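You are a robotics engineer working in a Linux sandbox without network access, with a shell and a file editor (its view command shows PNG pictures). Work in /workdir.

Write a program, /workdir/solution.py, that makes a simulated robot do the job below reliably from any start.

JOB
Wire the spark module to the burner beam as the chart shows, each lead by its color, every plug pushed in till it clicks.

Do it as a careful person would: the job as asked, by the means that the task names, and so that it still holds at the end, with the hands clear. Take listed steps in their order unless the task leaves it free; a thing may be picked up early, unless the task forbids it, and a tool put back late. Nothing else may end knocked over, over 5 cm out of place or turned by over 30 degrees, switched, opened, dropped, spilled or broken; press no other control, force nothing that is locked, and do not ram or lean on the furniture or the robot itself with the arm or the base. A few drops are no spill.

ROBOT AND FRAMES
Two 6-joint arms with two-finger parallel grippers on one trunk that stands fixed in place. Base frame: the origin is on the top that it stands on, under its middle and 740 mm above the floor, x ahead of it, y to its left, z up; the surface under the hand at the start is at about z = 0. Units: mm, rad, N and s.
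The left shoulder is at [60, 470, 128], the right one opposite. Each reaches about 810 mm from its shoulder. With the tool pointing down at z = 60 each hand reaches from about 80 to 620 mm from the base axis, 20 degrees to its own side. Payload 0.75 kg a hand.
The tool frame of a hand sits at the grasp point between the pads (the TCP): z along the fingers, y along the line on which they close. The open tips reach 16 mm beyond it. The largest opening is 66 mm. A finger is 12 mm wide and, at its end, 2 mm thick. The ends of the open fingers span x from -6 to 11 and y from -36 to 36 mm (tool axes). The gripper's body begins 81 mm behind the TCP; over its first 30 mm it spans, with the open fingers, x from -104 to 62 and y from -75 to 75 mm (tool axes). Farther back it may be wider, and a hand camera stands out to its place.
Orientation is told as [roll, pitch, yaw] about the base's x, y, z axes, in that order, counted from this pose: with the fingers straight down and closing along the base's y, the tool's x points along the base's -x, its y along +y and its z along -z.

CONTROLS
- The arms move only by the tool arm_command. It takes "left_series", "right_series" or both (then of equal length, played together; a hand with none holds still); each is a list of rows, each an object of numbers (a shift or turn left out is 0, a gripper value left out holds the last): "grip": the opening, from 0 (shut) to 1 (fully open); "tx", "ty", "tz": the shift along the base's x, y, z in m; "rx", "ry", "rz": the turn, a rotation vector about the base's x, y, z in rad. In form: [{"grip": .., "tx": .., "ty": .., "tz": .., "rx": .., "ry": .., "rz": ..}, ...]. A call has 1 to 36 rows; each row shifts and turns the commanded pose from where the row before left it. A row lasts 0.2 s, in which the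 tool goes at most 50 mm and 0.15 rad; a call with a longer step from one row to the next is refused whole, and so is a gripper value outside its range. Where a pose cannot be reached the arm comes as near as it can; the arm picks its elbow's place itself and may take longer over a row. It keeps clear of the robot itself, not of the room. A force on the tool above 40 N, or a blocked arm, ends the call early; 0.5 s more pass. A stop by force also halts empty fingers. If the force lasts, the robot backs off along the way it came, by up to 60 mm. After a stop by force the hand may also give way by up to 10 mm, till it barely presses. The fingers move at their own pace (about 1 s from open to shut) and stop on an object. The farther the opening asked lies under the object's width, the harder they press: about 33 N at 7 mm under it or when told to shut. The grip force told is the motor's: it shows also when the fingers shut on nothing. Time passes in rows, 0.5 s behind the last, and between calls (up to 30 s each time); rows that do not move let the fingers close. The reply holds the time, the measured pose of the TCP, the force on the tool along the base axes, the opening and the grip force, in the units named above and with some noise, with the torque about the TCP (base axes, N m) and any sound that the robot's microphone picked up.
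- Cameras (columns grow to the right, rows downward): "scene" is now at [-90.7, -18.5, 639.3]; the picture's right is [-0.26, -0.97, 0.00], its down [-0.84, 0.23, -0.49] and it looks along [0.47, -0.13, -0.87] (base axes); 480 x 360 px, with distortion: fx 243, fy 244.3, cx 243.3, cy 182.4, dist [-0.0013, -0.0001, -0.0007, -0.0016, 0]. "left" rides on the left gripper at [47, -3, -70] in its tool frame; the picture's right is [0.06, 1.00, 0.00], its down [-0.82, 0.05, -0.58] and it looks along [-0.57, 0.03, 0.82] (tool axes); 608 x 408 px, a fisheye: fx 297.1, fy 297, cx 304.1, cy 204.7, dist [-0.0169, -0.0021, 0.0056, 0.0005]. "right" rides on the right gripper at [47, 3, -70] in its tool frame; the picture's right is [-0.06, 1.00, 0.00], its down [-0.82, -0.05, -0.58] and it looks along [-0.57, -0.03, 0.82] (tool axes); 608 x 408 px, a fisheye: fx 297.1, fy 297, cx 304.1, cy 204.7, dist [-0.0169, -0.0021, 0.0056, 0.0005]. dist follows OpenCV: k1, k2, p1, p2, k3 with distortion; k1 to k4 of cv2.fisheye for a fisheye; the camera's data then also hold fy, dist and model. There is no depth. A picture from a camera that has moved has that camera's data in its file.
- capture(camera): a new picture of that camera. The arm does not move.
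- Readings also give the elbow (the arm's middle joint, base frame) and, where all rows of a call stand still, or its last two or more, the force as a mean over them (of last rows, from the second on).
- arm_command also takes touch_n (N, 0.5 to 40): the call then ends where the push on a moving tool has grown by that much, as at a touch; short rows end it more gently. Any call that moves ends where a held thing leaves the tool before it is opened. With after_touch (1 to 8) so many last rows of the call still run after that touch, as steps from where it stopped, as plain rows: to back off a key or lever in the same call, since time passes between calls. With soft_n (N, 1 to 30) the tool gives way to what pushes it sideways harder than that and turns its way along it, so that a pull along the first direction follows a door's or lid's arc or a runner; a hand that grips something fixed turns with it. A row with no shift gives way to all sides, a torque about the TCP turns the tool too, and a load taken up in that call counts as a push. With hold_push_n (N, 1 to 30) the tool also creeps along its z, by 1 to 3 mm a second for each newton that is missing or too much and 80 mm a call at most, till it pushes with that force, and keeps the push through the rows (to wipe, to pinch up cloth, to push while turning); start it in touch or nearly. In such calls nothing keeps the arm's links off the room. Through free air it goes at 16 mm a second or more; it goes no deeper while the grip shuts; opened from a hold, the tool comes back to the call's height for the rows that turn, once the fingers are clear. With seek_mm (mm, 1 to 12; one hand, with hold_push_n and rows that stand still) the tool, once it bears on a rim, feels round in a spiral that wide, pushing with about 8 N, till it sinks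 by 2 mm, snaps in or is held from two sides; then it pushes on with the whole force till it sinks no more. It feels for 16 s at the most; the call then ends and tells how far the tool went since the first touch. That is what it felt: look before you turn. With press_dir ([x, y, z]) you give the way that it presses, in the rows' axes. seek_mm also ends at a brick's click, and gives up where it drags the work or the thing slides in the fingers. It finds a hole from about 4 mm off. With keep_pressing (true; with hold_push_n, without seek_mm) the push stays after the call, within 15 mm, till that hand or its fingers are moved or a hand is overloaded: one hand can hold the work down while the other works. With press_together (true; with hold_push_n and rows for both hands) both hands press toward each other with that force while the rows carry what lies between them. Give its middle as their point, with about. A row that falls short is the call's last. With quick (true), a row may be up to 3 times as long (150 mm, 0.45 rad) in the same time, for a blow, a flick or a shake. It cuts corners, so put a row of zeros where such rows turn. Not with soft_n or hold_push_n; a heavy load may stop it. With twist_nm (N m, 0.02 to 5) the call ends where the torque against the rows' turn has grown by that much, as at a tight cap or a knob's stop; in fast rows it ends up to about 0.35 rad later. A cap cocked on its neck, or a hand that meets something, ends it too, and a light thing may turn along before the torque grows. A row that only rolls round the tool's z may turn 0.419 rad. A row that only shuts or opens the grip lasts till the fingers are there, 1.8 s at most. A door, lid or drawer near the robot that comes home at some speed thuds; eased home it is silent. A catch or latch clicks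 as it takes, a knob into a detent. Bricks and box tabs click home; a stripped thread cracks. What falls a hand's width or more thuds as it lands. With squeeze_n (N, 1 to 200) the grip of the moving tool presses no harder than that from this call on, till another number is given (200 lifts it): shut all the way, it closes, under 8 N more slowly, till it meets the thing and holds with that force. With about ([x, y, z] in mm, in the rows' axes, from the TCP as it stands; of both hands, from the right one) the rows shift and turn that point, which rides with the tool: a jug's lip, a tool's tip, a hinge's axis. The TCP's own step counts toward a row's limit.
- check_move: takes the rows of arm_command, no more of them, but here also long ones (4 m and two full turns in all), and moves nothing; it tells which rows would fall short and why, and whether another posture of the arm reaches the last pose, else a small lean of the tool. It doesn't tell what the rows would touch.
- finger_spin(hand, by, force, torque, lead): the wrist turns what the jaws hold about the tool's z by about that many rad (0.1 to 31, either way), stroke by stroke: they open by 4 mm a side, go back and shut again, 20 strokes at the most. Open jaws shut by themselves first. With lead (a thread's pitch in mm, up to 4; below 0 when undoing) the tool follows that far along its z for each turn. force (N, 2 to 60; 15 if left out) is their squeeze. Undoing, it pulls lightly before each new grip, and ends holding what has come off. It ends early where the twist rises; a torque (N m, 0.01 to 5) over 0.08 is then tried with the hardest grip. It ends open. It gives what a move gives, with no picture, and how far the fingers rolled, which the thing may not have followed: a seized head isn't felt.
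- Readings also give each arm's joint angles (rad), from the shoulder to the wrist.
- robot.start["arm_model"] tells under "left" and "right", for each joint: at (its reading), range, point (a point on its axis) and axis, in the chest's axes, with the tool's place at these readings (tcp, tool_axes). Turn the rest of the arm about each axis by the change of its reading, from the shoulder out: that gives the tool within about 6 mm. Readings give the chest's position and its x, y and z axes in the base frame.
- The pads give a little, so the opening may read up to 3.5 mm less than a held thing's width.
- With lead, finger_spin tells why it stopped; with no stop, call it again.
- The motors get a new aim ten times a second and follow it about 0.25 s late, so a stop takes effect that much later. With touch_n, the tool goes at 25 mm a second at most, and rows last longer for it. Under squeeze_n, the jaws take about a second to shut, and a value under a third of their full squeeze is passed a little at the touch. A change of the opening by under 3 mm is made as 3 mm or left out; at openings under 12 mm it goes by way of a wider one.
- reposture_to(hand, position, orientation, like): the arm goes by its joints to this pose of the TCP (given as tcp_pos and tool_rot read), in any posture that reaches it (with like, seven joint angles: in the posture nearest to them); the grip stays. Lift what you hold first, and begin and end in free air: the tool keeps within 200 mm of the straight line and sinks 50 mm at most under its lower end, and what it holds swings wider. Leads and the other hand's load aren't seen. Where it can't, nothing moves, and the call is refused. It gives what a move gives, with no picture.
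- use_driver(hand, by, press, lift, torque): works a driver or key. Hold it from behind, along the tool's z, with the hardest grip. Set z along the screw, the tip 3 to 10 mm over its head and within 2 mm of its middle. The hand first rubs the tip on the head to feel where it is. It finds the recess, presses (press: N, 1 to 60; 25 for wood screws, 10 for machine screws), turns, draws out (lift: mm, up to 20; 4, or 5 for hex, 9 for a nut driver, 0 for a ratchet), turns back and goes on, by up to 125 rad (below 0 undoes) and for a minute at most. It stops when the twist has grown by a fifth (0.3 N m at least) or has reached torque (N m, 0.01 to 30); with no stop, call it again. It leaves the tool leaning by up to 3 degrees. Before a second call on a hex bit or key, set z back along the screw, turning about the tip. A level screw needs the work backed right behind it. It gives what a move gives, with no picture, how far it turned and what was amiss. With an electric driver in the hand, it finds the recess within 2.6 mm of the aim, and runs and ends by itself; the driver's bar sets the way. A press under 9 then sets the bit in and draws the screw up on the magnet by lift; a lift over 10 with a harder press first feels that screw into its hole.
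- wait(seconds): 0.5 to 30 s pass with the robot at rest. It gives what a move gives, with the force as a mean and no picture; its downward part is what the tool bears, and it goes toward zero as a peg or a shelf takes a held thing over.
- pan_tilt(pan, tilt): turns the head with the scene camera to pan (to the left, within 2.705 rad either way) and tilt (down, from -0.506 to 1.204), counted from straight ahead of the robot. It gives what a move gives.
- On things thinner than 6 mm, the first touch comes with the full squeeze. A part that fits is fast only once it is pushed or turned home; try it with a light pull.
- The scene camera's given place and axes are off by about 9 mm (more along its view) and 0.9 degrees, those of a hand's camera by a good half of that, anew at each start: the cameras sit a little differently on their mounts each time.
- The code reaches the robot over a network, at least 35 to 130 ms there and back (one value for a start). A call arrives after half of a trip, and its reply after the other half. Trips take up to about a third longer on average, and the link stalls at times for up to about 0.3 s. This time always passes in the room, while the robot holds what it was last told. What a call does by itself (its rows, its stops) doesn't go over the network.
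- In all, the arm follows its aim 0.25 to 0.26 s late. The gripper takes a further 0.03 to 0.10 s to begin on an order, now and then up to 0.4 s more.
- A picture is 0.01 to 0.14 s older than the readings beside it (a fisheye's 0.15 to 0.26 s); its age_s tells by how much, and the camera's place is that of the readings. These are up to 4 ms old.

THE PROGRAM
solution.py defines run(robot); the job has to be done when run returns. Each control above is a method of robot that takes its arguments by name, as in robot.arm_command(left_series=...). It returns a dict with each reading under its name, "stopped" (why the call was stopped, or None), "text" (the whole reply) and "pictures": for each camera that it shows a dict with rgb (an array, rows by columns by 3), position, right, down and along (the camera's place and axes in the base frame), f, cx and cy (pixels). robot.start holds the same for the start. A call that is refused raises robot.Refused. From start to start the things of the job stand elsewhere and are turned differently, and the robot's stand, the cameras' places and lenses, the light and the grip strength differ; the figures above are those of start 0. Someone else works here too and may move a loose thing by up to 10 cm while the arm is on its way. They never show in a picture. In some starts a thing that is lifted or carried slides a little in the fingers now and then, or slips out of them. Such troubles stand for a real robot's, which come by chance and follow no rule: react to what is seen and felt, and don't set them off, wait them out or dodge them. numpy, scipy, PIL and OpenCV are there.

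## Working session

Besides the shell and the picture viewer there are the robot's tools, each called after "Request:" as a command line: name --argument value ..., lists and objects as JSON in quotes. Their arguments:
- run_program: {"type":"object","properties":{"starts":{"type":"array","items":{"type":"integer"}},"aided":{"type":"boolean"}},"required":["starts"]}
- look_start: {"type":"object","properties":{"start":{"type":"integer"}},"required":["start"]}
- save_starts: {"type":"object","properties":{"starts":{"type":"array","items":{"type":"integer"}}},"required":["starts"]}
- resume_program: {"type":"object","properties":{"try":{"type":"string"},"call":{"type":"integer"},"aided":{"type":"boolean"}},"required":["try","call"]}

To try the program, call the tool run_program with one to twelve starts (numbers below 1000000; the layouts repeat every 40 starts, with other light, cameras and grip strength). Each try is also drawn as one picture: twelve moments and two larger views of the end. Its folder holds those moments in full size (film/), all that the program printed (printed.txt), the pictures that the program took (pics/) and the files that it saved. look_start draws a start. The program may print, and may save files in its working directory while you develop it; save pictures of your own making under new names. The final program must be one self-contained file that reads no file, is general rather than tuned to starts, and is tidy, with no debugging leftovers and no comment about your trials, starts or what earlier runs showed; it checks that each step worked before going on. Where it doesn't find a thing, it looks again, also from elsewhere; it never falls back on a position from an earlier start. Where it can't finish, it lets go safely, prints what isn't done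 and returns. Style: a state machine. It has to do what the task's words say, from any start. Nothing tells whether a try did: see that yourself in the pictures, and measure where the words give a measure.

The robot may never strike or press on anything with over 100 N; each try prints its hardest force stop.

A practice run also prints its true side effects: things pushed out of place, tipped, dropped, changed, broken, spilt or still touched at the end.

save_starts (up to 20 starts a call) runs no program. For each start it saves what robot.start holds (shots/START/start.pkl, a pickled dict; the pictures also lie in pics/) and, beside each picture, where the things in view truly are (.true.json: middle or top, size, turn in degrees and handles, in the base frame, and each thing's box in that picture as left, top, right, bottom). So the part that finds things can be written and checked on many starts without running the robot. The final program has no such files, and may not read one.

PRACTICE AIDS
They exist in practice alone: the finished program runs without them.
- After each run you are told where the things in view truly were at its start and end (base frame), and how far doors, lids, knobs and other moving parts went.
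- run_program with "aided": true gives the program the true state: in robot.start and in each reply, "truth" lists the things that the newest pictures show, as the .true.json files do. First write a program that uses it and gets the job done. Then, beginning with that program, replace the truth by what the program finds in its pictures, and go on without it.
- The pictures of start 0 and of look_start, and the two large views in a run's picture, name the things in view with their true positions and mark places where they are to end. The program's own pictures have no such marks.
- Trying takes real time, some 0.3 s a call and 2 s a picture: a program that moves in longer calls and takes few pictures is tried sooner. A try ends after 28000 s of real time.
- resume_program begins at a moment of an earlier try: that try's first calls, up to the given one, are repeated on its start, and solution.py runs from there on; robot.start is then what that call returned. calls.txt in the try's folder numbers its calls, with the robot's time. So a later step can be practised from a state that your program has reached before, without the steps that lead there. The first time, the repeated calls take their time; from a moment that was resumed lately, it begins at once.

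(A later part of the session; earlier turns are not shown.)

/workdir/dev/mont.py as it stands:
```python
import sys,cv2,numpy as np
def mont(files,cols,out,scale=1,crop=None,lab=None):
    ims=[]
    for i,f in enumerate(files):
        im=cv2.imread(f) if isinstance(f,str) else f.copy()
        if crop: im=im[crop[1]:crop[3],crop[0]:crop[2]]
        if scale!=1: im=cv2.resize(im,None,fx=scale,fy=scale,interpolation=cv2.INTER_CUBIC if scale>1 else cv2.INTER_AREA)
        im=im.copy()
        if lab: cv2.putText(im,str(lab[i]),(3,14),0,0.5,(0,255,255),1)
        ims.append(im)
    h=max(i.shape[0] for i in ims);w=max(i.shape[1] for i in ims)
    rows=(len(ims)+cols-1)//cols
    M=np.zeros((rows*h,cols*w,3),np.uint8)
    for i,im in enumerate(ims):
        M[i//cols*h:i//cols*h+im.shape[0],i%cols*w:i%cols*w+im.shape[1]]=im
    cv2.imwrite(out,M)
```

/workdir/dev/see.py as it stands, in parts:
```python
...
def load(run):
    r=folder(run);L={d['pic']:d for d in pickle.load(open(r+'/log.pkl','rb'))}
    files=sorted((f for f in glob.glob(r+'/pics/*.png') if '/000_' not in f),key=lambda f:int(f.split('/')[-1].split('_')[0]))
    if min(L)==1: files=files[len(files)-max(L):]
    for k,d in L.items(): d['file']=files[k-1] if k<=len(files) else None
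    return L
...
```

```bash
cd /workdir; cat src/p0_head.py; sed -n 1,420p src/p5_job.py
```

```text
"""Wires the spark module to the burner beam as the chart shows.

The hand cameras find the sockets by their printed labels, which also tells where each hand truly is.
Each plug is picked up, lined up with its socket by sight and pushed till it clicks; a plug that the
arm on its socket's side cannot reach is first laid in the middle of the table by the other arm.
"""
from collections import Counter, namedtuple
from enum import Enum
from functools import cached_property, lru_cache

import cv2
import numpy as np
from numpy.linalg import inv
from numpy.polynomial.polynomial import polyval
from scipy import ndimage
from scipy.linalg import block_diag
from scipy.optimize import linear_sum_assignment
from scipy.spatial.transform import Rotation

AHEAD, LEFT, UP = np.eye(3)
FINGERS_DOWN = np.diag([-1.0, 1.0, -1.0])
SIDES = {'left': 1, 'right': -1}
FULL_OPENING = 66.0
EASY_STRETCH, FULL_STRETCH = 0.96, 0.985
OUT_OF_REACH = 1000 * AHEAD

# The work frame lies on the table under socket C: x into the sockets, y to the left, z up (mm).
SOCKET_HEIGHT = 32.0
MODULE_DEPTH, MODULE_HALF_WIDTH, MODULE_HEIGHT = 32.0, 88.0, 64.0
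BEAM_HALF_WIDTH, BEAM_HEIGHT = 300.0, 72.0
RING_RADIUS, HOLE_RADIUS = 11.8, 2.2
BUTTON = np.array([14.0, 0.0, 73.0])
MODULE_SOCKETS = {'A': 68.0, 'B': 34.0, 'C': 0.0, 'D': -34.0, 'GND': -68.0}
BEAM_SOCKETS = {'1': 245.0, '2': 165.0, 'GND': -120.0, '3': -185.0, '4': -255.0}

# Width and pen strokes of each printed character, for a height of 100.
GLYPHS = {
    'A': (98, '8,104 45,0 52,0 90,104|24,66 74,66'),
    'B': (89, '10,0 10,100|9,7 56,6 74,20 71,36 56,48 9,49|57,47 76,61 81,79 58,95 9,93'),
    'C': (95, '84,21 72,12 51,3 24,15 12,35 12,66 25,85 51,97 72,88 85,77'),
    'D': (89, '10,0 10,100|10,8 42,6 67,17 79,37 78,63 67,83 42,94 10,91'),
    'G': (98, '85,21 72,11 51,3 24,15 12,35 12,66 25,85 55,96 89,80 89,56 60,56'),
    'N': (86, '9,104 9,0 14,0 72,100 77,100 77,-4'),
    '1': (68, '8,21 36,7 35,92|0,94 68,93'),
    '2': (70, '11,22 21,12 43,8 59,23 53,44 21,71 7,90 70,92'),
    '3': (72, '10,21 22,9 48,9 60,24 52,42 31,48 54,54 62,74 48,92 22,91 9,76'),
    '4': (78, '56,104 57,0 52,0 5,70 78,71'),
}

# A plug's frame lies in the middle of its barrel, x toward the pin.
BARREL_RADIUS, BARREL_HALF, BOOT_END, PIN_LENGTH = 6.5, 12.75, -24.0, 13.5
PIN_TIP = np.array([BARREL_HALF + PIN_LENGTH, 0, 0])
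CABLE_RADIUS, PIN_RADIUS = 2.0, 2.0
HUES = {'red': 2, 'yellow': 44, 'green': 135, 'blue': 220}
COLOURS = (*HUES, 'white')
LEAD_REACH = 340.0

# A loose lead lies in a U; its middle is so many steps of 5 mm along the cable.
U_LENGTH, U_WIDTH, MIDDLE_STEP = 195.0, 80.0, 37

# The chart leans back behind the beam; it has a row for each lead, with a dark box at either end.
CHART_MIDDLE, CHART_LEAN = np.array([253.0, 0.0, 127.0]), 0.52
CHART_ROW_PITCH, CHART_BOX = 40.4, (33.7, 16.6)


# ---------------------------------------------------------------- the job

State = Enum('State', 'FIND_BEAM CALIBRATE READ_CHART CHOOSE LOCATE SURVEY SHIFT PLAN UNCOVER REACH GRASP '
                      'DRAW_OUT LAY_DOWN ALIGN PUSH RELEASE CHECK RESEAT INSPECT RECOVER FINISH')
Grip = namedtuple('Grip', 'arm pitch flipped')
End = namedtuple('End', 'plug socket other side')
Errand = namedtuple('Errand', 'grip plug target socket')
Pinch = namedtuple('Pinch', 'grip spot step')
Haul = namedtuple('Haul', 'pinch path target')

GRIP_ALONG, GRIP_DEPTH = 2.5, BARREL_RADIUS - 0.7
HELD_WIDTHS, PINCHED_WIDTHS = (9.0, 14.0), (0.8, 4.5)
HANGING_HEIGHT = 252.0
STANCES = [(pitch, False) for pitch in (0, 0.3, 0.4, 0.5, 0.6, 0.7)] + [(0, True), (0.3, True)]
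SEARCH_SPOTS = [np.array([x, y, 0.0]) for x in (-70, -200, -320) for y in (-440, -220, 0, 220, 440)]
ERRANDS_PER_LEAD, MOST_SETBACKS = 40, 80

# Where the pin is aimed at each attempt, and the forces that are tried in turn while it sticks.
PROBES = np.array([0 * UP, 0 * UP, 1.3 * UP, -1.3 * UP, 1.3 * LEFT, -1.3 * LEFT, 2.5 * UP, -2.5 * UP])
PUSH_FORCES, HOMING_FORCE = (11.0, 17.0, 23.0, 0.0, 23.0), 10.0

# How deep a pin is once it has found its hole and once it meets the catch;
# how far a plug may stand out before the catch, behind the catch and at home.
ENTRY_DEPTH, CATCH_DEPTH = 4.5, 7.0
CATCH_GAP, CAUGHT_GAP, HOME_GAP = 4.5, 2.5, 0.6


def grip_pose(grip, along=GRIP_ALONG):
    return grasp_pose(grip.pitch, along, GRIP_DEPTH, grip.flipped)


def pinch_pose(grip):
    return grasp_pose(grip.pitch, 0, CABLE_RADIUS + 1.2, grip.flipped)


def hemmed_in(end):
    """Whether a plug lies right beside the cable of its lead's other end."""
    along, across = carry(inv(end.other), end.plug[:3, 3])[:2]
    return -70 < along < -15 and abs(across) < 22


def cheapest(options, what):
    """The choice out of (cost, choice) pairs that costs least."""
    cost, choice = min(options, key=lambda option: option[0], default=(np.inf, None))
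    if cost == np.inf:
        raise Trouble(f'there is no {what}')
    return choice


def raised(pose, height):
    return shifted(pose, height * UP)


def levelled(pose, most=0.0):
    """The pose with its rise held to the most that is given."""
    rise = np.arcsin(pose[2, 0])
    return pose @ frame(axes=turn(LEFT * (rise - np.clip(rise, -most, most))))


class Job:
    """The state machine: each state is a method that does its step, checks it and names the next state."""

    def __init__(self, robot):
        self.robot = robot
        self.arms = [Arm(robot, side) for side in SIDES]
        self.grips = [Grip(arm, pitch, flipped) for arm in self.arms for pitch, flipped in STANCES]
        self.arm = None
        self.chart = {}
        self.seated, self.clicked, self.unchecked, self.inspected = set(), set(), [], False
        self.sightings = {colour: [] for colour in COLOURS}
        self.under, self.missed, self.fouling = {}, [], []
        self.attempts = Counter()
        self.colour = self.errand = self.haul = self.plug = None
        self.held = self.first_hold = self.reference = None
        self.probe = self.tries = self.setbacks = 0

    def run(self):
        state = State.FIND_BEAM
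        while state:
            self.attempts[state] += 1
            try:
                state = getattr(self, state.name.lower())()
            except (Trouble, ValueError, self.robot.Refused) as trouble:
                print(f'{state.name}: {trouble}')
                state = State.RECOVER

    # ------------------------------------------------------------ shared steps

    def park(self, arm):
        arm.fly(arm.station(310, 390, 230))

    def use(self, arm):
        """Make this the working arm; the other one gets out of its way."""
        if self.arm not in (None, arm):
            self.park(self.arm)
        self.arm = arm

    def look_from(self, poses):
        """A view from the easiest of the hand poses, the earlier ones and the working arm preferred."""
        options = [(arm.effort([pose]) + 0.15 * rank + 0.35 * (arm is not self.arm), arm, pose)
                   for rank, pose in enumerate(poses) for arm in self.arms]
        cost, arm, pose = min(options, key=lambda option: option[0])
        if cost == np.inf:
            return None
        self.use(arm)
        arm.fly(pose, opening=FULL_OPENING)
        return arm.look(self.seated)

    def overlook(self, spot, height=180.0):
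        """A view from above that shows the table round the spot between the fingers."""
        def pose(pitch, roll):
            back = (height + 70) * np.tan(pitch + 0.3) - 47 * np.cos(pitch) - 70 * np.sin(pitch)
            axes = hand_axes(pitch=pitch, roll=roll)
            return frame([min(spot[0] - back, -65), spot[1] - height * np.sin(roll), height * np.cos(roll)], axes)

        return self.look_from([pose(pitch, roll) for pitch in (0, -0.3) for roll in (0, 0.3, -0.3)])

    def open_sockets(self, colour):
        return [socket for socket in self.chart[colour] if socket not in self.seated]

    def sockets_from_left(self):
        return sorted(self.chart[self.colour], key=lambda socket: -socket.place[1])

    def holding(self):
        return self.held is not None and HELD_WIDTHS[0] < self.arm.opening < HELD_WIDTHS[1]

    def pinching(self):
        return PINCHED_WIDTHS[0] < self.arm.opening < PINCHED_WIDTHS[1]

    def efforts(self, plug, grips, stretch=EASY_STRETCH):
        """For each grip that can hold a plug in this pose, how awkward that is."""
        costs = {}
        for grip in grips:
            pose = plug @ grip_pose(grip)
            cost = grip.arm.effort([pose, shifted(pose, [-25, 0, 50])], self.seated, stretch)
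            if cost < np.inf:
                costs[grip] = cost ** 2 + abs(grip.pitch - 0.5) + 0.5 * grip.flipped
        return costs

    # ------------------------------------------------------------ getting to know the place

    def find_beam(self):
        """Find the module roughly with the head's camera, turning the head if it is not in view."""
        place = None if self.attempts[State.RECOVER] else find_button(View(self.robot.start['pictures']['scene']))
        for pan, tilt in ((0.0, 1.0), (0.4, 0.9), (-0.4, 0.9), (0.0, 0.6)):
            if place is None:
                for arm in self.arms:
                    self.park(arm)
                self.robot.pan_tilt(pan=pan, tilt=tilt)
                place = find_button(View(self.robot.capture(camera='scene')['pictures']['scene']))
        if place is None:
            print('The spark module is nowhere to be seen.')
            return State.FINISH
        for arm in self.arms:
            arm.locator = Locator(arm.chain, place - BUTTON)
            self.park(arm)
        return State.CALIBRATE

    def calibrate(self):
        """Each hand learns how its camera sits and where the sockets are, and takes note of the plugs."""
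        seen = {colour: [] for colour in COLOURS}
        for arm in self.arms:
            self.use(arm)
            self.find_mount(arm)
            good = 0
            for x, y, z, pitch in ((-170, 130, 190, 0.3), (-120, 200, 115, 0.45), (-130, 110, 115, 0.2),
                                   (-260, 130, 180, 0.0), (-220, 300, 180, 0.0), (-130, 300, 180, 0.0)):
                pose = frame([x, y * arm.sign, z], hand_axes(pitch=pitch))
                if arm.effort([pose]) < np.inf:
                    arm.fly(pose, opening=FULL_OPENING)
                    view = arm.look()
                    good += len(view.marks) >= 5
                    for colour in COLOURS if good and z > 150 else ():
                        seen[colour] = pooled(seen[colour], find_plugs(view, colour))
            if not good:
                raise Trouble(f'the {arm.side} camera does not make out the sockets')
        self.sightings = {colour: [pose for quality, pose in seen[colour][:2] if quality > 0.65] for colour in COLOURS}
        return State.READ_CHART

    def find_mount(self, arm):
        fits = []
        for x, out in ((230, 250), (230, 150), (280, 450)):
            arm.fly(arm.station(x, out, 120, -0.1), opening=FULL_OPENING)
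            views, widths = [], []
            for opening in (FULL_OPENING, 28.0):
                arm.grip(opening)
                views.append(arm.picture())
                widths.append(arm.opening)
            fits.append(fit_mount(arm.side, views, widths))
            if fits[-1][1] > 0.75:
                break
        arm.locator.mount = max(fits, key=lambda fit: fit[1])[0]

    def read_chart(self):
        for x, z, pitch in ((-210, 165, 0.5), (-240, 185, 0.5), (-190, 210, 0.55), (-270, 160, 0.6), (-230, 230, 0.4)):
            view = self.look_from([frame([x, y, z], hand_axes(np.arctan2(-y, CHART_MIDDLE[0] - x), pitch))
                                   for y in (0, 50, -50)])
            self.chart = view and read_chart(view) or {}
            if self.chart:
                return State.CHOOSE
        raise Trouble('the chart cannot be read')

    # ------------------------------------------------------------ choosing what to move

    def choose(self):
        """Leads that lie on top come first; of these, those in the middle whose loops will cover least."""
        def rank(colour):
            places = np.array([socket.place for socket in self.chart[colour]])
            span = np.ptp(places[:, 1])
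            bend = places.mean(0) - (U_LENGTH + 30 - 0.4 * span) * AHEAD
            room = min((np.linalg.norm(self.middle(loose) - bend) for loose in waiting
                        if loose != colour and len(self.sightings[loose]) == 2), default=np.inf)
            aside = abs(np.mean([plug[1, 3] for plug in self.sightings[colour]] or [500]))
            return (self.attempts[colour] // 8, self.buried(colour), colour != self.colour,
                    aside - span + 5 * max(120 - room, 0))

        self.setbacks = 0
        if self.unchecked:
            return State.CHECK
        waiting = [colour for colour in self.chart
                   if self.open_sockets(colour) and self.attempts[colour] < ERRANDS_PER_LEAD]
        if not waiting:
            return State.INSPECT
        colour = min(waiting, key=rank)
        if colour != self.colour:
            self.colour, self.tries = colour, 0
        self.attempts[self.colour] += 1
        return State.LOCATE

    def middle(self, colour):
        return np.mean([carry(plug, -U_LENGTH * AHEAD) for plug in self.sightings[colour]], 0)

    def buried(self, colour):
        """Whether a lead has to wait for a loose one on top of it; of two interwoven leads, neither waits."""
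        return any(self.open_sockets(other) and colour not in self.under.get(other, ())
                   for other in self.under.get(colour, ()))

    def locate(self):
        """Find the lead's loose plugs: first where they were last seen, then all over the table."""
        wanted = len(self.open_sockets(self.colour))
        hints = self.sightings[self.colour]
        places = [plug[:3, 3] for plug in hints]
        middle = np.mean(places or [socket.place for socket in self.chart[self.colour]], 0)
        spots = [middle] + places * (len(places) > 1)
        spots += sorted(SEARCH_SPOTS, key=lambda spot: np.linalg.norm(spot - middle))
        found = []
        for count, view in enumerate(filter(None, map(self.overlook, spots))):
            found = pooled(found, [(quality + 0.2 * any(distance(pose, hint) < 8 for hint in hints), pose)
                                   for quality, pose in find_plugs(view, self.colour)])
            if sum(quality > 0.75 for quality, _ in found) >= (wanted if count < 4 else 1):
                break
        self.sightings[self.colour] = [pose for _, pose in found[:wanted]]
        if not found:
            self.attempts[self.colour] += 5
            self.unchecked += self.open_sockets(self.colour)
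            self.seated.update(self.unchecked)
            raise Trouble(f'no loose {self.colour} plug is to be seen')
        return State.SURVEY if wanted == 2 else State.PLAN

    def survey(self):
        """See what lies across a loose lead: plugged in from under another one, it would link with that."""
        colour, sightings = self.colour, self.sightings[self.colour]
        view = self.overlook(np.mean([carry(plug, -90 * AHEAD) for plug in sightings], 0), 220.0)
        if view is None:
            return State.PLAN
        plugs = [self.spot_plug(view, plug, otherwise=plug) for plug in sightings]
        courses = [trace_cable(view, colour, plug) for plug in plugs]
        over = {other for plug, course in zip(plugs, courses) for other in lying_across(view, colour, plug, course)}
        self.under[colour] = () if colour in self.under else over
        if self.buried(colour):
            return State.CHOOSE
        shifts_allowed = 5 if over else self.tries // 8 + (not all(map(self.direct, self.ends())))
        if self.attempts[colour, State.SHIFT] >= shifts_allowed:
            return State.PLAN
        self.attempts[colour, State.SHIFT] += 1
        pinches = [pinch for course in courses for pinch in self.pinches(view, course, MIDDLE_STEP, 20, HANGING_HEIGHT)]
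        self.haul = cheapest(self.hauls(pinches, plugs), f'way to shift the {colour} lead')
        return State.SHIFT

    def ends(self):
        """The lead's loose ends with their sockets, so paired and ordered that its cable does not cross itself."""
        plugs = [levelled(plug) for plug in self.sightings[self.colour]]
        sockets = self.sockets_from_left()
        if len(plugs) == 1:
            socket = min(self.open_sockets(self.colour), key=lambda socket: distance(plugs[0], home(socket)))
            other = sockets[socket == sockets[0]]
            return [End(plugs[0], socket, home(other), np.sign(socket.place[1] - other.place[1]))]
        forward = plugs[0][:3, 0] + plugs[1][:3, 0] + 0.5 * AHEAD
        left, right = sorted(plugs, key=lambda plug: -np.cross(forward, plug[:3, 3])[2])
        ends = [End(left, sockets[0], right, 1), End(right, sockets[1], left, -1)]
        return sorted(ends, key=lambda end: (hemmed_in(end), end.side * (end.other[1, 3] - end.socket.place[1])))

    def plan(self):
        """Plug the next end in if one arm can take it there; otherwise lay it where the other arm can."""
        ends = self.ends()
        end = ends[self.tries // 4 % len(ends)]
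        self.tries += 1
        taking = self.efforts(end.plug, self.grips)
        self.plug = end.plug
        if not taking or self.tries % 7 == 0:
            return State.UNCOVER
        self.errand = cheapest(self.direct(end) or self.relays(end, taking), 'spot to hand the plug over')
        return State.REACH

    def direct(self, end):
        """Errands that take a plug straight to its socket."""
        putting = self.ways_in(end.socket)
        return [(cost + putting[grip][0], Errand(grip, end.plug, putting[grip][1], end.socket))
                for grip, cost in self.efforts(end.plug, putting).items()]

    def ways_in(self, socket):
        """For each grip that can push a plug into the socket, the effort and the plug's pose, rolled to suit."""
        ways, grips = {}, [grip for grip in self.grips if grip.pitch and not grip.flipped]
        for roll in (0, 0.25, -0.25):
            target = home(socket) @ frame(axes=turn(AHEAD * roll))
            for grip, cost in self.efforts(target, grips, FULL_STRETCH).items():
                if cost + abs(roll) < ways.get(grip, (np.inf,))[0]:
                    ways[grip] = (cost + abs(roll), target)
        return ways

    def putters(self, socket):
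        ways = self.ways_in(socket)
        return sorted(ways, key=lambda grip: ways[grip][0])[:3]

    def onward(self, spot, grips):
        """How awkward it will be to take a plug up from the spot, however its cable turns it."""
        return max(min(self.efforts(spot @ frame(axes=turn(UP * swing)), grips).values(), default=np.inf)
                   for swing in (-0.45, 0.45))

    def spots(self, start, yaws, sides):
        """Spots in the middle of the table for plugs that lie so far to the sides, each with its cost."""
        middle = self.arm.station(0, 0, 0)[1, 3]
        view = self.overlook(np.array([-190, middle + np.clip(start[1, 3] - middle, -40, 40), 0]), 200.0)
        if view is None:
            return []
        taken = view.colours.foreign(self.colour) | ~view.colours.table | (view.open == 0)

        def crowding(plug):
            return (8 * share_of(view, taken, plug, (-30, 25), (-20, 20), [2])
                    + 4 * share_of(view, taken, plug, (-60, 45), (-45, 45), [2]))

        spots = [lying((x, middle + y), yaw)
                 for x in range(-290, -60, 20) for y in range(-200, 201, 20) for yaw in yaws]
        return [(sum(crowding(spot @ frame(side * LEFT)) for side in sides)
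                 + distance(spot, start) / 300 + 0.3 * abs(yaw_of(spot)), spot) for spot in spots]

    def relays(self, end, taking):
        """Errands that lay a plug on a free spot from where it can be plugged in."""
        def bending(spot):
            away = spot[:3, 3] - carry(end.other, -150 * AHEAD)
            return (0.4 * abs(wrap(yaw_of(spot) - np.arctan2(away[1], away[0])))
                    + max(70 - end.side * (spot[1, 3] - end.other[1, 3]), 0) / 70)

        spots = [(cost + bending(spot), spot) for cost, spot in self.spots(end.plug, (0, 0.6, -0.6, 1.3, -1.3), [0])
                 if distance(spot, end.plug) > 40 and distance(spot, end.other) < LEAD_REACH]
        putters, takers = self.putters(end.socket), sorted(taking, key=taking.get)[:3]
        options = []
        for cost, spot in sorted(spots, key=lambda option: option[0]):
            cost += self.onward(spot, putters) if len(options) < 60 else np.inf
            if cost < np.inf:
                options += [(cost + taking[grip] + effort, Errand(grip, end.plug, spot, None))
                            for grip, effort in self.efforts(spot, takers).items()]
        return options

    def pinches(self, view, course, liked, leeway, lift, other_half=()):
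        """Ways to take a cable near the liked step of its course, clear of other cables, and lift it."""
        grips = [Grip(arm, pitch, flipped) for arm in self.arms for pitch in (0.2, 0.55) for flipped in (False, True)]
        options = []
        for step, spot in enumerate(course):
            if step and step - liked in range(-leeway, leeway + 1, 2):
                crowding = cables_beside(view, self.colour, spot, (10, 17, 25))
                misses = sum(distance(spot, other) < 20 for other in self.missed)
                room = min((distance(spot, other) for other in other_half), default=np.inf)
                cost = abs(step - liked) / 10 + 3 * misses + 10 * crowding + max(10 - room, 0)
                for grip in grips:
                    pose = spot @ pinch_pose(grip)
                    effort = grip.arm.effort([pose, raised(pose, lift)], self.seated) ** 2
                    options.append((cost + effort + grip.pitch / 2, Pinch(grip, spot, step)))
        return [option for option in options if option[0] < np.inf]

    def hauls(self, pinches, plugs):
        """Ways to carry a lead, hanging from its middle, to a free spot and lay it out there."""
        best = cheapest(pinches, f'hold on the {self.colour} cable')
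        front = np.mean([plug[:3, 3] for plug in plugs], 0)
        lead = lying(front, np.arctan2(*(front - best.spot[:3, 3])[1::-1]))
        height = HANGING_HEIGHT + 5 * abs(best.step - MIDDLE_STEP)
        sides = U_WIDTH / 2, -U_WIDTH / 2
        putters = [self.putters(socket) for socket in self.sockets_from_left()]
        options = []
        for cost, spot in sorted(self.spots(lead, (0, 0.4, -0.4), sides), key=lambda option: option[0]):
            hauls = []
            for pinching, pinch in pinches if spot[0, 3] < -100 and len(options) < 80 else ():
                if pinch.spot is best.spot:
                    pose = pinch.spot @ pinch_pose(pinch.grip)
                    axes = (spot @ inv(lead) @ pose)[:3, :3]
                    path = [raised(pose, height)] + [frame(carry(spot, [x, 0, z]), axes) for x, z in
                                                     ((25, height + 7), (25, U_LENGTH + 30), (-U_LENGTH, 20))]
                    hauls.append((pinching + pinch.grip.arm.effort(path, self.seated) ** 2, Haul(pinch, path, spot)))
            hauls = [haul for haul in hauls if haul[0] < np.inf]
            if hauls:
                cost += sum(min(self.onward(spot @ frame(side * LEFT), grips), 3)
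                            for side, grips in zip(sides, putters))
                options += [(cost + effort, haul) for effort, haul in hauls]
        return options

    # ------------------------------------------------------------ picking up and laying down

    def take_cable(self, pinch):
        """Close the fingers on the cable, and make sure that they hold it and no other."""
        arm = pinch.grip.arm
        self.use(arm)
        arm.fly(raised(pinch.spot @ pinch_pose(pinch.grip), 45), opening=26.0)
        view = arm.look(self.seated)
        spot = refit_cable(view, self.colour, pinch.spot)
        if spot is None:
            raise Trouble(f'the {self.colour} cable is no longer where it was')
        aside = min((0, 3.5, -3.5), key=lambda aside: cables_beside(view, self.colour, spot, (11, 16), aside))
        for height in (4, 2, 0.5, -1):
```

```bash
cd /workdir; sed -n 420,780p src/p5_job.py; cat dev/see.py dev/last.py
```

```text
        for height in (4, 2, 0.5, -1):
            arm.move(spot @ frame([0, aside, height]) @ pinch_pose(pinch.grip), pace=12, opening=18.0)
            if height < 4 and arm.bears_down():
                break
        arm.shut()
        if not self.pinching() or not pinched_alone(arm.look(self.seated), self.colour):
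            self.missed.append(pinch.spot)
            raise Trouble(f'the fingers have not closed on the {self.colour} cable alone')
        return arm.pose

    def shift(self):
        """Lift a whole lead out from under the others and lay it where both its plugs are easy to take."""
        self.take_cable(self.haul.pinch)
        self.arm.move(self.haul.path[0], pace=12)
        if not self.pinching():
            raise Trouble(f'the {self.colour} lead has slipped out of the fingers')
        self.sightings[self.colour] = [self.haul.target @ frame(side * U_WIDTH / 2 * LEFT) for side in (1, -1)]
        self.arm.move(*self.haul.path[1:], pace=15)
        self.let_go()
        return State.CHOOSE

    def uncover(self):
        """Draw a plug out by its own cable from under or beside whatever keeps the fingers off it."""
        self.let_go()
        view = self.overlook(carry(self.plug, -40 * AHEAD), 130.0)
        plug = view and self.spot_plug(view, self.plug)
        if plug is None:
            raise Trouble(f'the {self.colour} plug is not to be made out')
        taken = view.colours.foreign(self.colour) | ~view.colours.table | (view.open == 0)
        other_half = [spot for other in self.sightings_besides(plug) for spot in trace_cable(view, self.colour, other)]
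        course, liked = trace_cable(view, self.colour, plug), (2, 2, 8, 14)[self.tries % 4]
        pinch = cheapest(self.pinches(view, course, liked, 12, 45, other_half[:30]), f'hold on the {self.colour} cable')
        pose = pinch.spot @ pinch_pose(pinch.grip)
        shifts = [-length * heading(yaw_of(plug) + aside)
                  for length in (50, 75, 100) for aside in np.linspace(-1.2, 1.2, 7)]
        shift = cheapest([(pinch.grip.arm.effort([shifted(pose, shift)], self.seated) + np.linalg.norm(shift) / 300
                           + 10 * share_of(view, taken, shifted(plug, shift), (-25, 25), (-22, 22), [-4])
                           + self.hindrance(plug, shift), shift)
                          for shift in shifts], f'room for the {self.colour} plug')
        pose = self.take_cable(pinch)
        self.sightings[self.colour] = self.sightings_besides(plug) + [shifted(plug, shift)]
        drawn = shifted(pose, 6 * UP - 35 * plug[:3, 0])
        self.arm.move(drawn, raised(shifted(pose, 0.8 * shift), 25), raised(shifted(pose, shift), 4), pace=12)
        self.let_go()
        return State.CHOOSE

    def hindrance(self, plug, shift):
        """A cost for shifting a plug out of easy reach, toward its lead's loose end or far from a seated one."""
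        aways = [other[:3, 3] - plug[:3, 3] for other in self.sightings_besides(plug)]
        return (min(self.onward(shifted(levelled(plug), shift), self.grips) / 3, 3)
                + sum(shift @ away / (2 * away @ away + 1) for away in aways)
                + sum(max(distance(shifted(plug, shift), home(socket)) - LEAD_REACH, 0) / 10
                      for socket in self.chart[self.colour] if socket in self.seated))

    def spot_plug(self, view, expected, otherwise=None):
        """The plug that this view shows at or near the expected pose."""
        near = [(distance(pose, expected) - 15 * quality, pose) for quality, pose in find_plugs(view, self.colour)
                if distance(pose, expected) < 25 and abs(wrap(yaw_of(pose) - yaw_of(expected))) < 0.5]
        plug = cheapest(near, 'plug') if near else refit_plug(view, self.colour, expected, LYING_DOUBT, (9, 9))
        return otherwise if plug is None else plug

    def sightings_besides(self, plug):
        return sorted(self.sightings[self.colour], key=lambda other: distance(other, plug))[1:]

    def reach(self):
        """Bring the open fingers down round the plug, unless they could catch in the loop of a wired lead."""
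        grip = self.errand.grip
        self.use(grip.arm)
        self.arm.fly(raised(self.errand.plug @ grip_pose(grip), 55), opening=44.0)
        view = self.arm.look(self.seated)
        self.plug = self.spot_plug(view, self.errand.plug)
        if self.plug is None:
            raise Trouble(f'the {self.colour} plug is no longer where it was')
        if self.tries < 3 and not all(map(self.open_sockets, over_pin(view, self.colour, self.plug, 21))):
            return State.UNCOVER
        places, self.fouling = self.finger_places(view), over_pin(view, self.colour, self.plug, 34)
        view = places and self.descend(*places[(self.tries - 1) // 2 % len(places)], LYING_DOUBT)
        if view and between_pads(view, self.colour) < 0.1 + 0.1 * self.tries:
            return State.GRASP
        return State.UNCOVER

    def finger_places(self, view):
        """Where along the barrel nothing lies over or beside it, the freest first, each with an opening."""
        plug, foreign = levelled(self.plug, 0.25), view.colours.foreign(self.colour)
        if share_of(view, foreign, plug, (-12, 14), (-4, 4), [5]) > 0.03 + 0.02 * self.tries:
            return []
        clutter = view.colours.clutter() & ~plug_patch(view, self.plug, 1.5)
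        places = []
        for along in (GRIP_ALONG, -1.5, -5.5):
            pads = along - 6, along + 8
            over = share_of(view, foreign, plug, pads, (-4, 4), [5])
            for opening in (27.0, 21.0):
                beside = max(share_of(view, clutter, plug, pads, (7 * side, (opening / 2 + 4) * side), [-4, 2])
                             for side in (1, -1))
                if over < 0.15 and beside < 0.04 + 0.06 * self.tries:
                    places.append((2 * beside + (27 - opening) / 150 + (GRIP_ALONG - along) / 80, along, opening))
        return [place[1:] for place in sorted(places)]

    def descend(self, along, opening, doubt):
        """Lower the fingers round the plug, looking again at each step; gives the view once they are there."""
        arm, grasp = self.arm, grip_pose(self.errand.grip, along)
        if arm.collides(levelled(self.plug, 0.25) @ grasp, self.seated - {self.errand.socket}):
            return None
        for height, blocked in ((17, 9), (0, 8), (6, 8), (0, 4.5), (6, 8), (0, 0)):
            arm.move(raised(levelled(self.plug, 0.25) @ grasp, height), pace=12, opening=opening)
            view = arm.look(self.seated)
            plug = refit_plug(view, self.colour, self.plug, doubt, (6, 6))
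            if plug is None and height == 6:
                raise Trouble(f'the fingers have pushed the {self.colour} plug aside')
            self.plug = self.plug if plug is None else plug
            miss = difference(grasp, inv(levelled(self.plug, 0.25)) @ arm.pose)[0]
            if not height and -4 < miss[0] < 2 and abs(miss[1]) < opening / 2 - 7.5 and miss[2] < 2.5:
                return view
            if miss[2] - height > blocked:
                break
        return None

    def grasp(self):
        """Shut the fingers; their opening tells whether they hold the plug's barrel and nothing else."""
        arm, reseating = self.arm, self.errand.socket in self.seated
        between = inv(arm.pose) @ self.plug
        forward = unit(between[:3, 0] * [1, 0, 1])
        across = LEFT * np.sign(between[1, 1])
        self.held = frame(between[:3, 3] * [1, 0, 1], np.c_[forward, across, np.cross(forward, across)])
        self.first_hold = self.reference = self.held
        self.probe, self.inspected = 0, False
        arm.shut()
        if not self.holding():
            self.held = None
            if reseating or self.tries % 2:
                raise Trouble(f'the fingers have not closed on the {self.colour} plug alone')
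            return State.UNCOVER
        self.tries = 0
        if reseating:
            self.seated.remove(self.errand.socket)
            return State.PUSH
        self.sightings[self.colour] = self.sightings_besides(self.plug)
        return State.DRAW_OUT

    def draw_out(self):
        """Draw the plug back from under a cable that its pin would otherwise take along."""
        back = shifted(self.arm.pose, 4 * UP - 35 * heading(yaw_of(self.plug)))
        if self.fouling and self.arm.effort([back], self.seated) < np.inf:
            self.arm.move(back, pace=8)
        if not self.holding():
            raise Trouble(f'the {self.colour} plug has slipped out of the fingers')
        return State.ALIGN if self.errand.socket else State.LAY_DOWN

    def check_hold(self):
        """Look where the plug sits in the fingers by now."""
        arm = self.arm
        if not self.holding():
            raise Trouble(f'the {self.colour} plug has slipped out of the fingers')
        view = arm.look(self.seated, self.held)
        plug = refit_held(view, self.colour, arm.pose @ self.reference)
        if plug is not None:
            self.held = inv(arm.pose) @ plug
        elif self.probe > 2:
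            raise Trouble(f'the {self.colour} plug is not to be made out in the fingers')
        shift, rotation = difference(self.reference, self.held)
        if np.linalg.norm(shift) > 1.5 or np.linalg.norm(rotation) > 0.08:
            self.reference = self.held
        return view

    def set_down(self, spot):
        arm = self.arm
        pose = spot @ inv(self.held)
        self.sightings[self.colour].append(spot)
        arm.fly(raised(pose, 45))
        arm.move(raised(pose, 1.5), pace=12)
        arm.grip(24.0)
        self.held = None
        arm.move(raised(pose, 50), pace=15)

    def lay_down(self):
        self.set_down(self.errand.target)
        return State.CHOOSE

    # ------------------------------------------------------------ plugging in

    def pin_offset(self):
        """Where the pin's tip is, counted from the mouth of its socket."""
        return carry(self.arm.pose @ self.held, PIN_TIP) - self.errand.socket.place

    def pin_at(self, depth):
        """The hand's pose that puts the pin's tip so deep into the socket, or before it if negative."""
        return shifted(self.errand.target, (depth - PIN_LENGTH) * AHEAD + PROBES[self.probe]) @ inv(self.held)

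    def align(self):
        """Bring the pin up to its hole; the last stretch always runs forward, so that friction acts alike."""
        arm = self.arm
        if not self.probe:
            arm.fly(raised(self.pin_at(-40), 6))
            self.check_hold()
        guided = self.probe
        for depth in ((-14, -4) * 4)[bool(self.probe):]:
            shift, rotation = difference(self.first_hold, self.held)
            if np.linalg.norm(shift) > 7 or np.linalg.norm(rotation) > 0.25:
                raise Trouble(f'the {self.colour} plug has shifted too far in the fingers')
            run_up = [self.pin_at(depth - 7)] * int(self.pin_offset()[0] > depth - 4)
            arm.move(*run_up, self.pin_at(depth), pace=8)
            guided = self.check_hold().marks or guided
            if guided and depth > -5 and np.linalg.norm((self.pin_offset() - PROBES[self.probe])[1:]) < 1.6:
                return State.PUSH
        raise Trouble(f'the {self.colour} plug does not line up with its socket')

    def push(self):
        """Push in short steps till the plug clicks and goes no deeper; push hard only with the pin in its hole."""
        arm, socket = self.arm, self.errand.socket
        forces, relief = list(PUSH_FORCES), np.zeros(3)
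        depth, eye = max(self.pin_offset()[0], -1), (arm.pose @ arm.locator.mount)[:3, 3]
        for step in range(20):
            try:
                arm.move(shifted(self.pin_at(depth + 2), relief) if forces[0] else arm.pose, pace=3, push=forces[0])
            except Trouble:
                if socket in self.clicked or (self.pin_offset()[0] > ENTRY_DEPTH and not arm.clicked):
                    return State.RELEASE
                if not arm.clicked:
                    raise
            before, depth = depth, self.pin_offset()[0]
            if arm.clicked:
                self.clicked.add(socket)
                forces = [HOMING_FORCE]
            elif socket in self.clicked and depth < before + 1:
                break
            elif step and socket not in self.clicked and depth < before + (0.7 if depth < CATCH_DEPTH else 1.5):
                if depth < CATCH_DEPTH or len(forces) < len(PUSH_FORCES):
                    self.check_hold()
                    depth = self.pin_offset()[0]
                askew = (self.pin_offset() - PROBES[self.probe]) * [0, 1, 1]
                relief = np.clip(relief - askew * (np.abs(askew) > 1.1), -2.5, 2.5)
                forces.pop(0)
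                if depth < ENTRY_DEPTH or not forces:
                    break
        if socket in self.clicked:
            return State.RELEASE
        if depth > CATCH_DEPTH + 0.5:
            raise Trouble(f'the {self.colour} plug does not click')
        return self.draw_back(depth, eye)

    def draw_back(self, depth, eye):
        """Back off for the next attempt; a pin that has met the rim tells how far it is from the camera."""
        arm = self.arm
        if depth < ENTRY_DEPTH:
            sight = unit(carry(arm.pose @ self.held, PIN_TIP) - eye)
            shift = -0.6 * np.clip(depth - 0.5, -3, 3) * sight / sight[0]
            self.held = self.reference = shifted(self.held, arm.pose[:3, :3].T @ shift)
        arm.move(shifted(arm.pose, -(max(depth, 0) + 9) * AHEAD), pace=6)
        self.probe += 1
        if self.probe == len(PROBES):
            raise Trouble(f'the {self.colour} plug does not go in')
        self.check_hold()
        return State.ALIGN

    def release(self):
        arm, socket = self.arm, self.errand.socket
        arm.move(arm.pose)
        arm.grip(23.0)
        self.held = None
        self.seated.add(socket)
        self.unchecked.append(socket)
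        arm.move(shifted(arm.pose, [-4, 0, 22]), shifted(arm.pose, [-15, 0, 45]), pace=12)
        return State.CHECK

    def check(self):
        """Look whether a plug is home; one that stands out of its socket is to be pushed again."""
        socket = self.unchecked.pop()
        colour = next(colour for colour, sockets in self.chart.items() if socket in sockets)
        gap = self.protrusion(socket, colour)
        if gap < (CAUGHT_GAP if socket in self.clicked and self.attempts[socket] > 1 else HOME_GAP):
            return State.CHOOSE
        if gap > CAUGHT_GAP:
            self.clicked.discard(socket)
        self.colour = colour
        self.attempts[socket] += 1
        if gap == np.inf or self.attempts[socket] > 6:
            self.seated.remove(socket)
            self.attempts[colour] += ERRANDS_PER_LEAD * (gap < np.inf)
            raise Trouble(f'the {colour} plug is not home in {socket.part} socket {socket.label}')
        self.errand = cheapest([(cost, Errand(grip, shifted(target, -gap * AHEAD), target, socket))
                                for grip, (cost, target) in self.ways_in(socket).items()], 'way to the socket')
        return State.RESEAT

    def protrusion(self, socket, colour):
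        """How far a socket's plug stands out from home; infinite if the hole is empty."""
        for height, pitches in ((50, (0.4, 0.6)), (80, (0.25, 0.5))):
            view = self.look_from([raised(home(socket) @ grasp_pose(pitch, -20, GRIP_DEPTH), height)
                                   for pitch in pitches])
            plug = view and refit_plug(view, colour, home(socket), SEATED_DOUBT, (12, 1.5))
            if view and match(view, HOLES[socket], 2.5)[0] > 0.8:
                return np.inf
            if plug is not None:
                return home(socket)[0, 3] - plug[0, 3]
        return 0.0 if socket in self.clicked else CATCH_GAP

    def reseat(self):
        """Take hold of a plug again that stands out of its socket."""
        self.use(self.errand.grip.arm)
        self.plug, self.inspected = self.errand.plug, False
        self.arm.fly(raised(self.plug @ grip_pose(self.errand.grip), 45), opening=23.0)
        if not self.descend(GRIP_ALONG, 23.0, SEATED_DOUBT):
            raise Trouble(f'the fingers do not get down round the {self.colour} plug')
        return State.GRASP

    # ------------------------------------------------------------ ending and setbacks

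    def inspect(self):
        """Look once more at every plug, since later work may have pulled on it."""
        if self.inspected:
            return State.FINISH
        self.inspected = True
        self.unchecked = sorted(self.seated, key=lambda socket: self.arm.sign * socket.place[1])
        return State.CHOOSE

    def recover(self):
        """Lay down what the hand holds, open it and rise; then take the job up again."""
        if self.attempts[State.RECOVER] > (MOST_SETBACKS if self.chart else 3):
            return State.FINISH
        self.setbacks += 1
        if self.setbacks > 3:
            self.held = None
        self.let_go()
        return State.CHOOSE if self.chart else State.FIND_BEAM

    def let_go(self):
        """Put a held plug or cable down on the table, open the fingers and rise."""
        arm = self.arm
        if arm is None:
            return
        if self.held is not None:
            plug = arm.pose @ self.held
            spot = lying((min(plug[0, 3], -130 if self.setbacks < 2 else -50), plug[1, 3]), yaw_of(plug))
            if self.holding():
                arm.move(shifted(arm.pose, -max(plug[0, 3] + 50, 0) * AHEAD), pace=8)
                self.set_down(spot)
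                return
            self.sightings[self.colour].append(spot)
            self.held = None
        if self.pinching() and arm.pose[2, 3] > 45 and self.setbacks < 3:
            arm.move(frame([min(arm.pose[0, 3], -150), arm.pose[1, 3], 30], arm.pose[:3, :3]), pace=12)
        arm.grip(max(arm.opening, 24.0))
        arm.move(raised(arm.pose, max(80 - arm.pose[2, 3], 0)), pace=15)

    def finish(self):
        """Take the hands clear and tell what is done and what is not."""
        if self.attempts[State.FINISH] < 4:
            self.let_go()
            for arm in self.arms:
                self.park(arm)
        undone = [f'{colour} to {socket.part} socket {socket.label}'
                  for colour in self.chart for socket in self.open_sockets(colour)]
        if not self.chart:
            print('Not done: no lead is wired, as the chart has not been read.')
        elif undone:
            print('Not done: ' + ', '.join(undone) + '.')
        else:
            print('All leads are plugged in as the chart shows.')


def run(robot):
    Job(robot).run()
"""see.py RUN pics(comma or a-b) [cols] [scale] [crop]: the pictures of a run with the fits drawn in"""
from lib import *
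import sys,pickle,glob
from mont import mont
np.set_printoptions(precision=1,suppress=True,linewidth=200)
def folder(run):
    a=str(run).split('_');return sorted(glob.glob(f'/workdir/runs/{int(a[0]):03d}_'+(f'start{a[1]}' if len(a)>1 else '*')))[0]
def load(run):
    r=folder(run);L={d['pic']:d for d in pickle.load(open(r+'/log.pkl','rb'))}
    files=sorted((f for f in glob.glob(r+'/pics/*.png') if '/000_' not in f),key=lambda f:int(f.split('/')[-1].split('_')[0]))
    if min(L)==1: files=files[len(files)-max(L):]
    for k,d in L.items(): d['file']=files[k-1] if k<=len(files) else None
    return L
def view(d):
    v=View(dict(d['raw'],rgb=cv2.imread(d['file'])[...,::-1]));v.pose,v.mount,v.opening,v.marks=d['pose'],d['mount'],d['opening'],d['marks']
    hide_fingers(v,v.opening+3.2*(d['held'] is not None));v.seated=[home(Socket(*s)) for s in d['seated']];return v
def draw(d,sc=1,fits=None,v=None):
    v=v or view(d);im=cv2.resize(v.rgb[...,::-1].astype(np.uint8),None,fx=sc,fy=sc,interpolation=cv2.INTER_CUBIC)
    def P(p): return tuple(np.round((np.asarray(p)+.5)*sc-.5).astype(int))
    for p in v.marks.values(): cv2.circle(im,P(p),2,(0,255,0),-1)
    for c,e,r,a in (d['fits'] if fits is None else fits):
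        T=r if r is not None else e;px,_,sh=plug_contour(v,T)
        for p,s in zip(px,sh): cv2.circle(im,P(p),1,((255,255,0) if r is not None else (255,0,255)) if s else (90,90,90),-1)
    for course in d.get('courses',[]):
        for T in course: cv2.circle(im,P(v.project(T[:3,3])),1,(255,0,255),-1)
    return im
if __name__=='__main__':
    L=load(sys.argv[1]);ks=[]
    for p in sys.argv[2].split(','): ks+=list(range(int(p.split('-')[0]),int(p.split('-')[-1])+1))
    ks=[k for k in ks if k in L]
    cols=int(sys.argv[3]) if len(sys.argv)>3 else 3;sc=float(sys.argv[4]) if len(sys.argv)>4 else 0.85
    crop=[int(int(x)*sc) for x in sys.argv[5].split(',')] if len(sys.argv)>5 else None
    mont([draw(L[k],sc) for k in ks],cols,'/workdir/v/a.png',crop=crop,lab=[f"{k} {L[k]['state']}" for k in ks])
import sys,glob,cv2
from mont import mont
ims=[];lab=[]
for a in sys.argv[3:]:
    r,ks=a.split(':');b=r.split('_');fs=sorted(glob.glob(f'/workdir/runs/{int(b[0]):03d}_start{b[1]}/pics/*.png'),key=lambda f:int(f.split('/')[-1].split('_')[0]))
    for k in ks.split(','):
        f=fs[int(k)];ims.append(cv2.resize(cv2.imread(f),None,fx=float(sys.argv[2]),fy=float(sys.argv[2]),interpolation=cv2.INTER_AREA));lab.append(f'{r} {k} '+f.split('/')[-1][:-4])
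mont(ims,int(sys.argv[1]),'/workdir/v/a.png',lab=lab)
```

```bash
cd /workdir/dev; cat > q1.py <<'E'
from see import *
for r in sys.argv[1:]:
    L=load(r)
    print(r,[(k,d['state'],d.get('colour')) for k,d in L.items() if d['state'] in('SURVEY',)], max(L))
E
python q1.py 40_5045 40_4081 40_5044; ls /workdir/runs/040_start5045
```

```text
40_5045 [] 141
40_4081 [] 168
40_5044 [] 155
calls.txt
film
film.png
log.pkl
moves.pkl
pics
printed.txt
snaps.pkl
solution.py
trace.txt
```

```bash
cd /workdir/dev; cat > q1.py <<'E'
from see import *
for r in sys.argv[1:]:
    L=load(r)
    print(r,[(k,d.get('colour')) for k,d in L.items() if d['state'].upper() in('SURVEY',)], max(L))
E
python q1.py 40_5045 40_4081 40_5044; head -c 2500 /workdir/runs/040_start5045/trace.txt
```

```text
40_5045 [(19, 'red'), (36, 'white'), (55, 'blue'), (75, 'yellow'), (76, 'yellow'), (80, 'yellow'), (98, 'green'), (99, 'green'), (103, 'green'), (111, 'green')] 141
40_4081 [(18, 'white'), (20, 'red'), (37, 'blue'), (38, 'blue'), (42, 'blue'), (48, 'blue'), (65, 'green'), (66, 'green'), (70, 'green'), (89, 'yellow'), (106, 'white'), (120, 'white')] 168
40_5044 [(19, 'red'), (21, 'white'), (23, 'blue'), (41, 'red'), (71, 'yellow'), (72, 'yellow'), (76, 'yellow'), (98, 'white'), (99, 'white'), (103, 'white'), (125, 'green'), (126, 'green'), (130, 'green')] 155
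FIND_BEAM None #0 sim 0 real 0
   #1 l mv [-167.8  408.9  230. ] err [-1.5  0.2  8. ] rot [-1.1 -0.7 -0.1] F [ 8.4 -3.1  5.3] w 66.1  st 0.00
   #2 r mv [-167.8 -371.1  230. ] err [-1.9  1.   7.8] rot [ 1.1 -1.   0.1] F [8.9 3.9 4.7] w 66.1  st 0.00
CALIBRATE None #2 sim 4 real 3
   #3 l mv [-247.8  268.9  120. ] err [ 1.1  1.7 -1.6] rot [0.4 0.1 0.2] F [ 2.1 -0.4  4.1] w 66.1  st 0.00
   #4 grip 66.0 -> 66.1
   #6 grip 28.0 -> 28.1
     mount [ 43.1  -2.2 -66.8] 0.86
   #8 l mv [-170.  130.  190.] err [-0.8 -1.9  4.2] rot [-0.  -0.3 -0.1] F [-5.   9.7 -4.5] w 66.1  st 0.00
   #9 pic3 l marks 7 jump [ -7.6 -18.5   0.2] cpu 2.0
   #10 l mv [-120.  200.  115.] err [-0.3 -0.6 -1.4] rot [ 0.2  0.3 -0.1] F [ 7.1 -8.7 -0.2] w 66.1  st 0.00
   #11 pic4 l marks 9 jump [ 1.3 -1.9  0.3] cpu 0.9
   #12 l mv [-130.  110.  115.] err [ 0.9  1.8 -1.1] rot [-0.  -0.3  0.2] F [-6.2  9.6 -2.8] w 66.1  st 0.00
   #13 pic5 l marks 7 jump [0.6 0.1 0.4] cpu 0.8
   #14 l mv [-260.  130.  180.] err [ 1.4  2.2 -0.6] rot [ 0.1 -0.  -0.1] F [  5.5 -10.3   0.6] w 66.1  st 0.00
   #15 pic6 l marks 13 jump [ 0.4  0.2 -0.4] cpu 1.3
   #16 l mv [-220.  300.  180.] err [-1.9 -0.6  3.8] rot [-0.4  0.2  0.1] F [ 6.  -5.8  2.7] w 66.1  st 0.00
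   #17 pic7 l marks 6 jump [-0.6 -0.5 -0.1] cpu 0.7
   #18 l mv [-130.  300.  180.] err [-0.5 -1.5 -1.6] rot [ 0.1 -0.  -0.1] F [-7.9  3.4 -5.3] w 66.1  st 0.00
   #19 pic8 l marks 3 jump [ 0.4  0.8 -0. ] cpu 0.5
   #20 l mv [-177.3  392.   229.7] err [0.3 1.3 1.3] rot [-0.1 -0.3 -0.1] F [ 7.6 -3.4  3. ] w 66.1  st 0.00
   #21 r mv [-247.8 -231.1  120. ] err [-0.5 -3.2  1.3] rot [-0.1 -0.1 -0.4] F [2.4 0.5 5.6] w 66.1  st 0.00
   #22 grip 66.0 -> 66.1
   #24 grip 28.0 -> 28.1
     mount [ 40.8  -1.6 -62.7] 0.84
   #26 r mv [-170. -130.  190.] err [-0.1 -0.1 -1.7] rot [-0.3  0.3  0.2] F [ -4.2 -10.4  -4.7] w 66.1  st 0.00
   #27 pic11 r marks 12 jump [ -9.9 -30.1  -2.5] cpu 4.2
   #28 r mv [-120. -200.  115.] err [ 0.6  2.7 -0.2] rot [ 0.1 -0.1  0. ] F [0.9 2.5 4.7] w 66.1  st 0.00
   #29 pic12 r marks 11 jump [1.5 0.1 2.4] cpu 1.2
   #30 r mv [-130. -110.  115.] err [-0.5  0.1 -0.3] rot [0.2 0.1 0.2] F [ -7.7 -11.   -3.4] w 66.1  st 0.00
   #31 pic13 r marks 10 jump [ 1.2 -1.1 -0.4] cpu 1.1
   #32 r mv [-260. -130.  180.] err [-0.4 -0.6  0.3] rot [-0.   0.1 -0.2] F [ 5.5 11.1  1.6] w 66.1  st 0.00
   #33 pic14 r marks 17 jump [1.  1.3 0.1] cpu 1.6
   #34 r mv [-220. -300.  180.] err [-1.9 -0.7  0.6] rot [ 0.1  0.1 -0.2] F [6.7 7.5 2.5] w 66.1  st 0.00
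```

```bash
cd /workdir/dev; python see.py 40_5045 19,36,55,75,80,98,103,111,141 3 0.9
```

```text
(no output)
```

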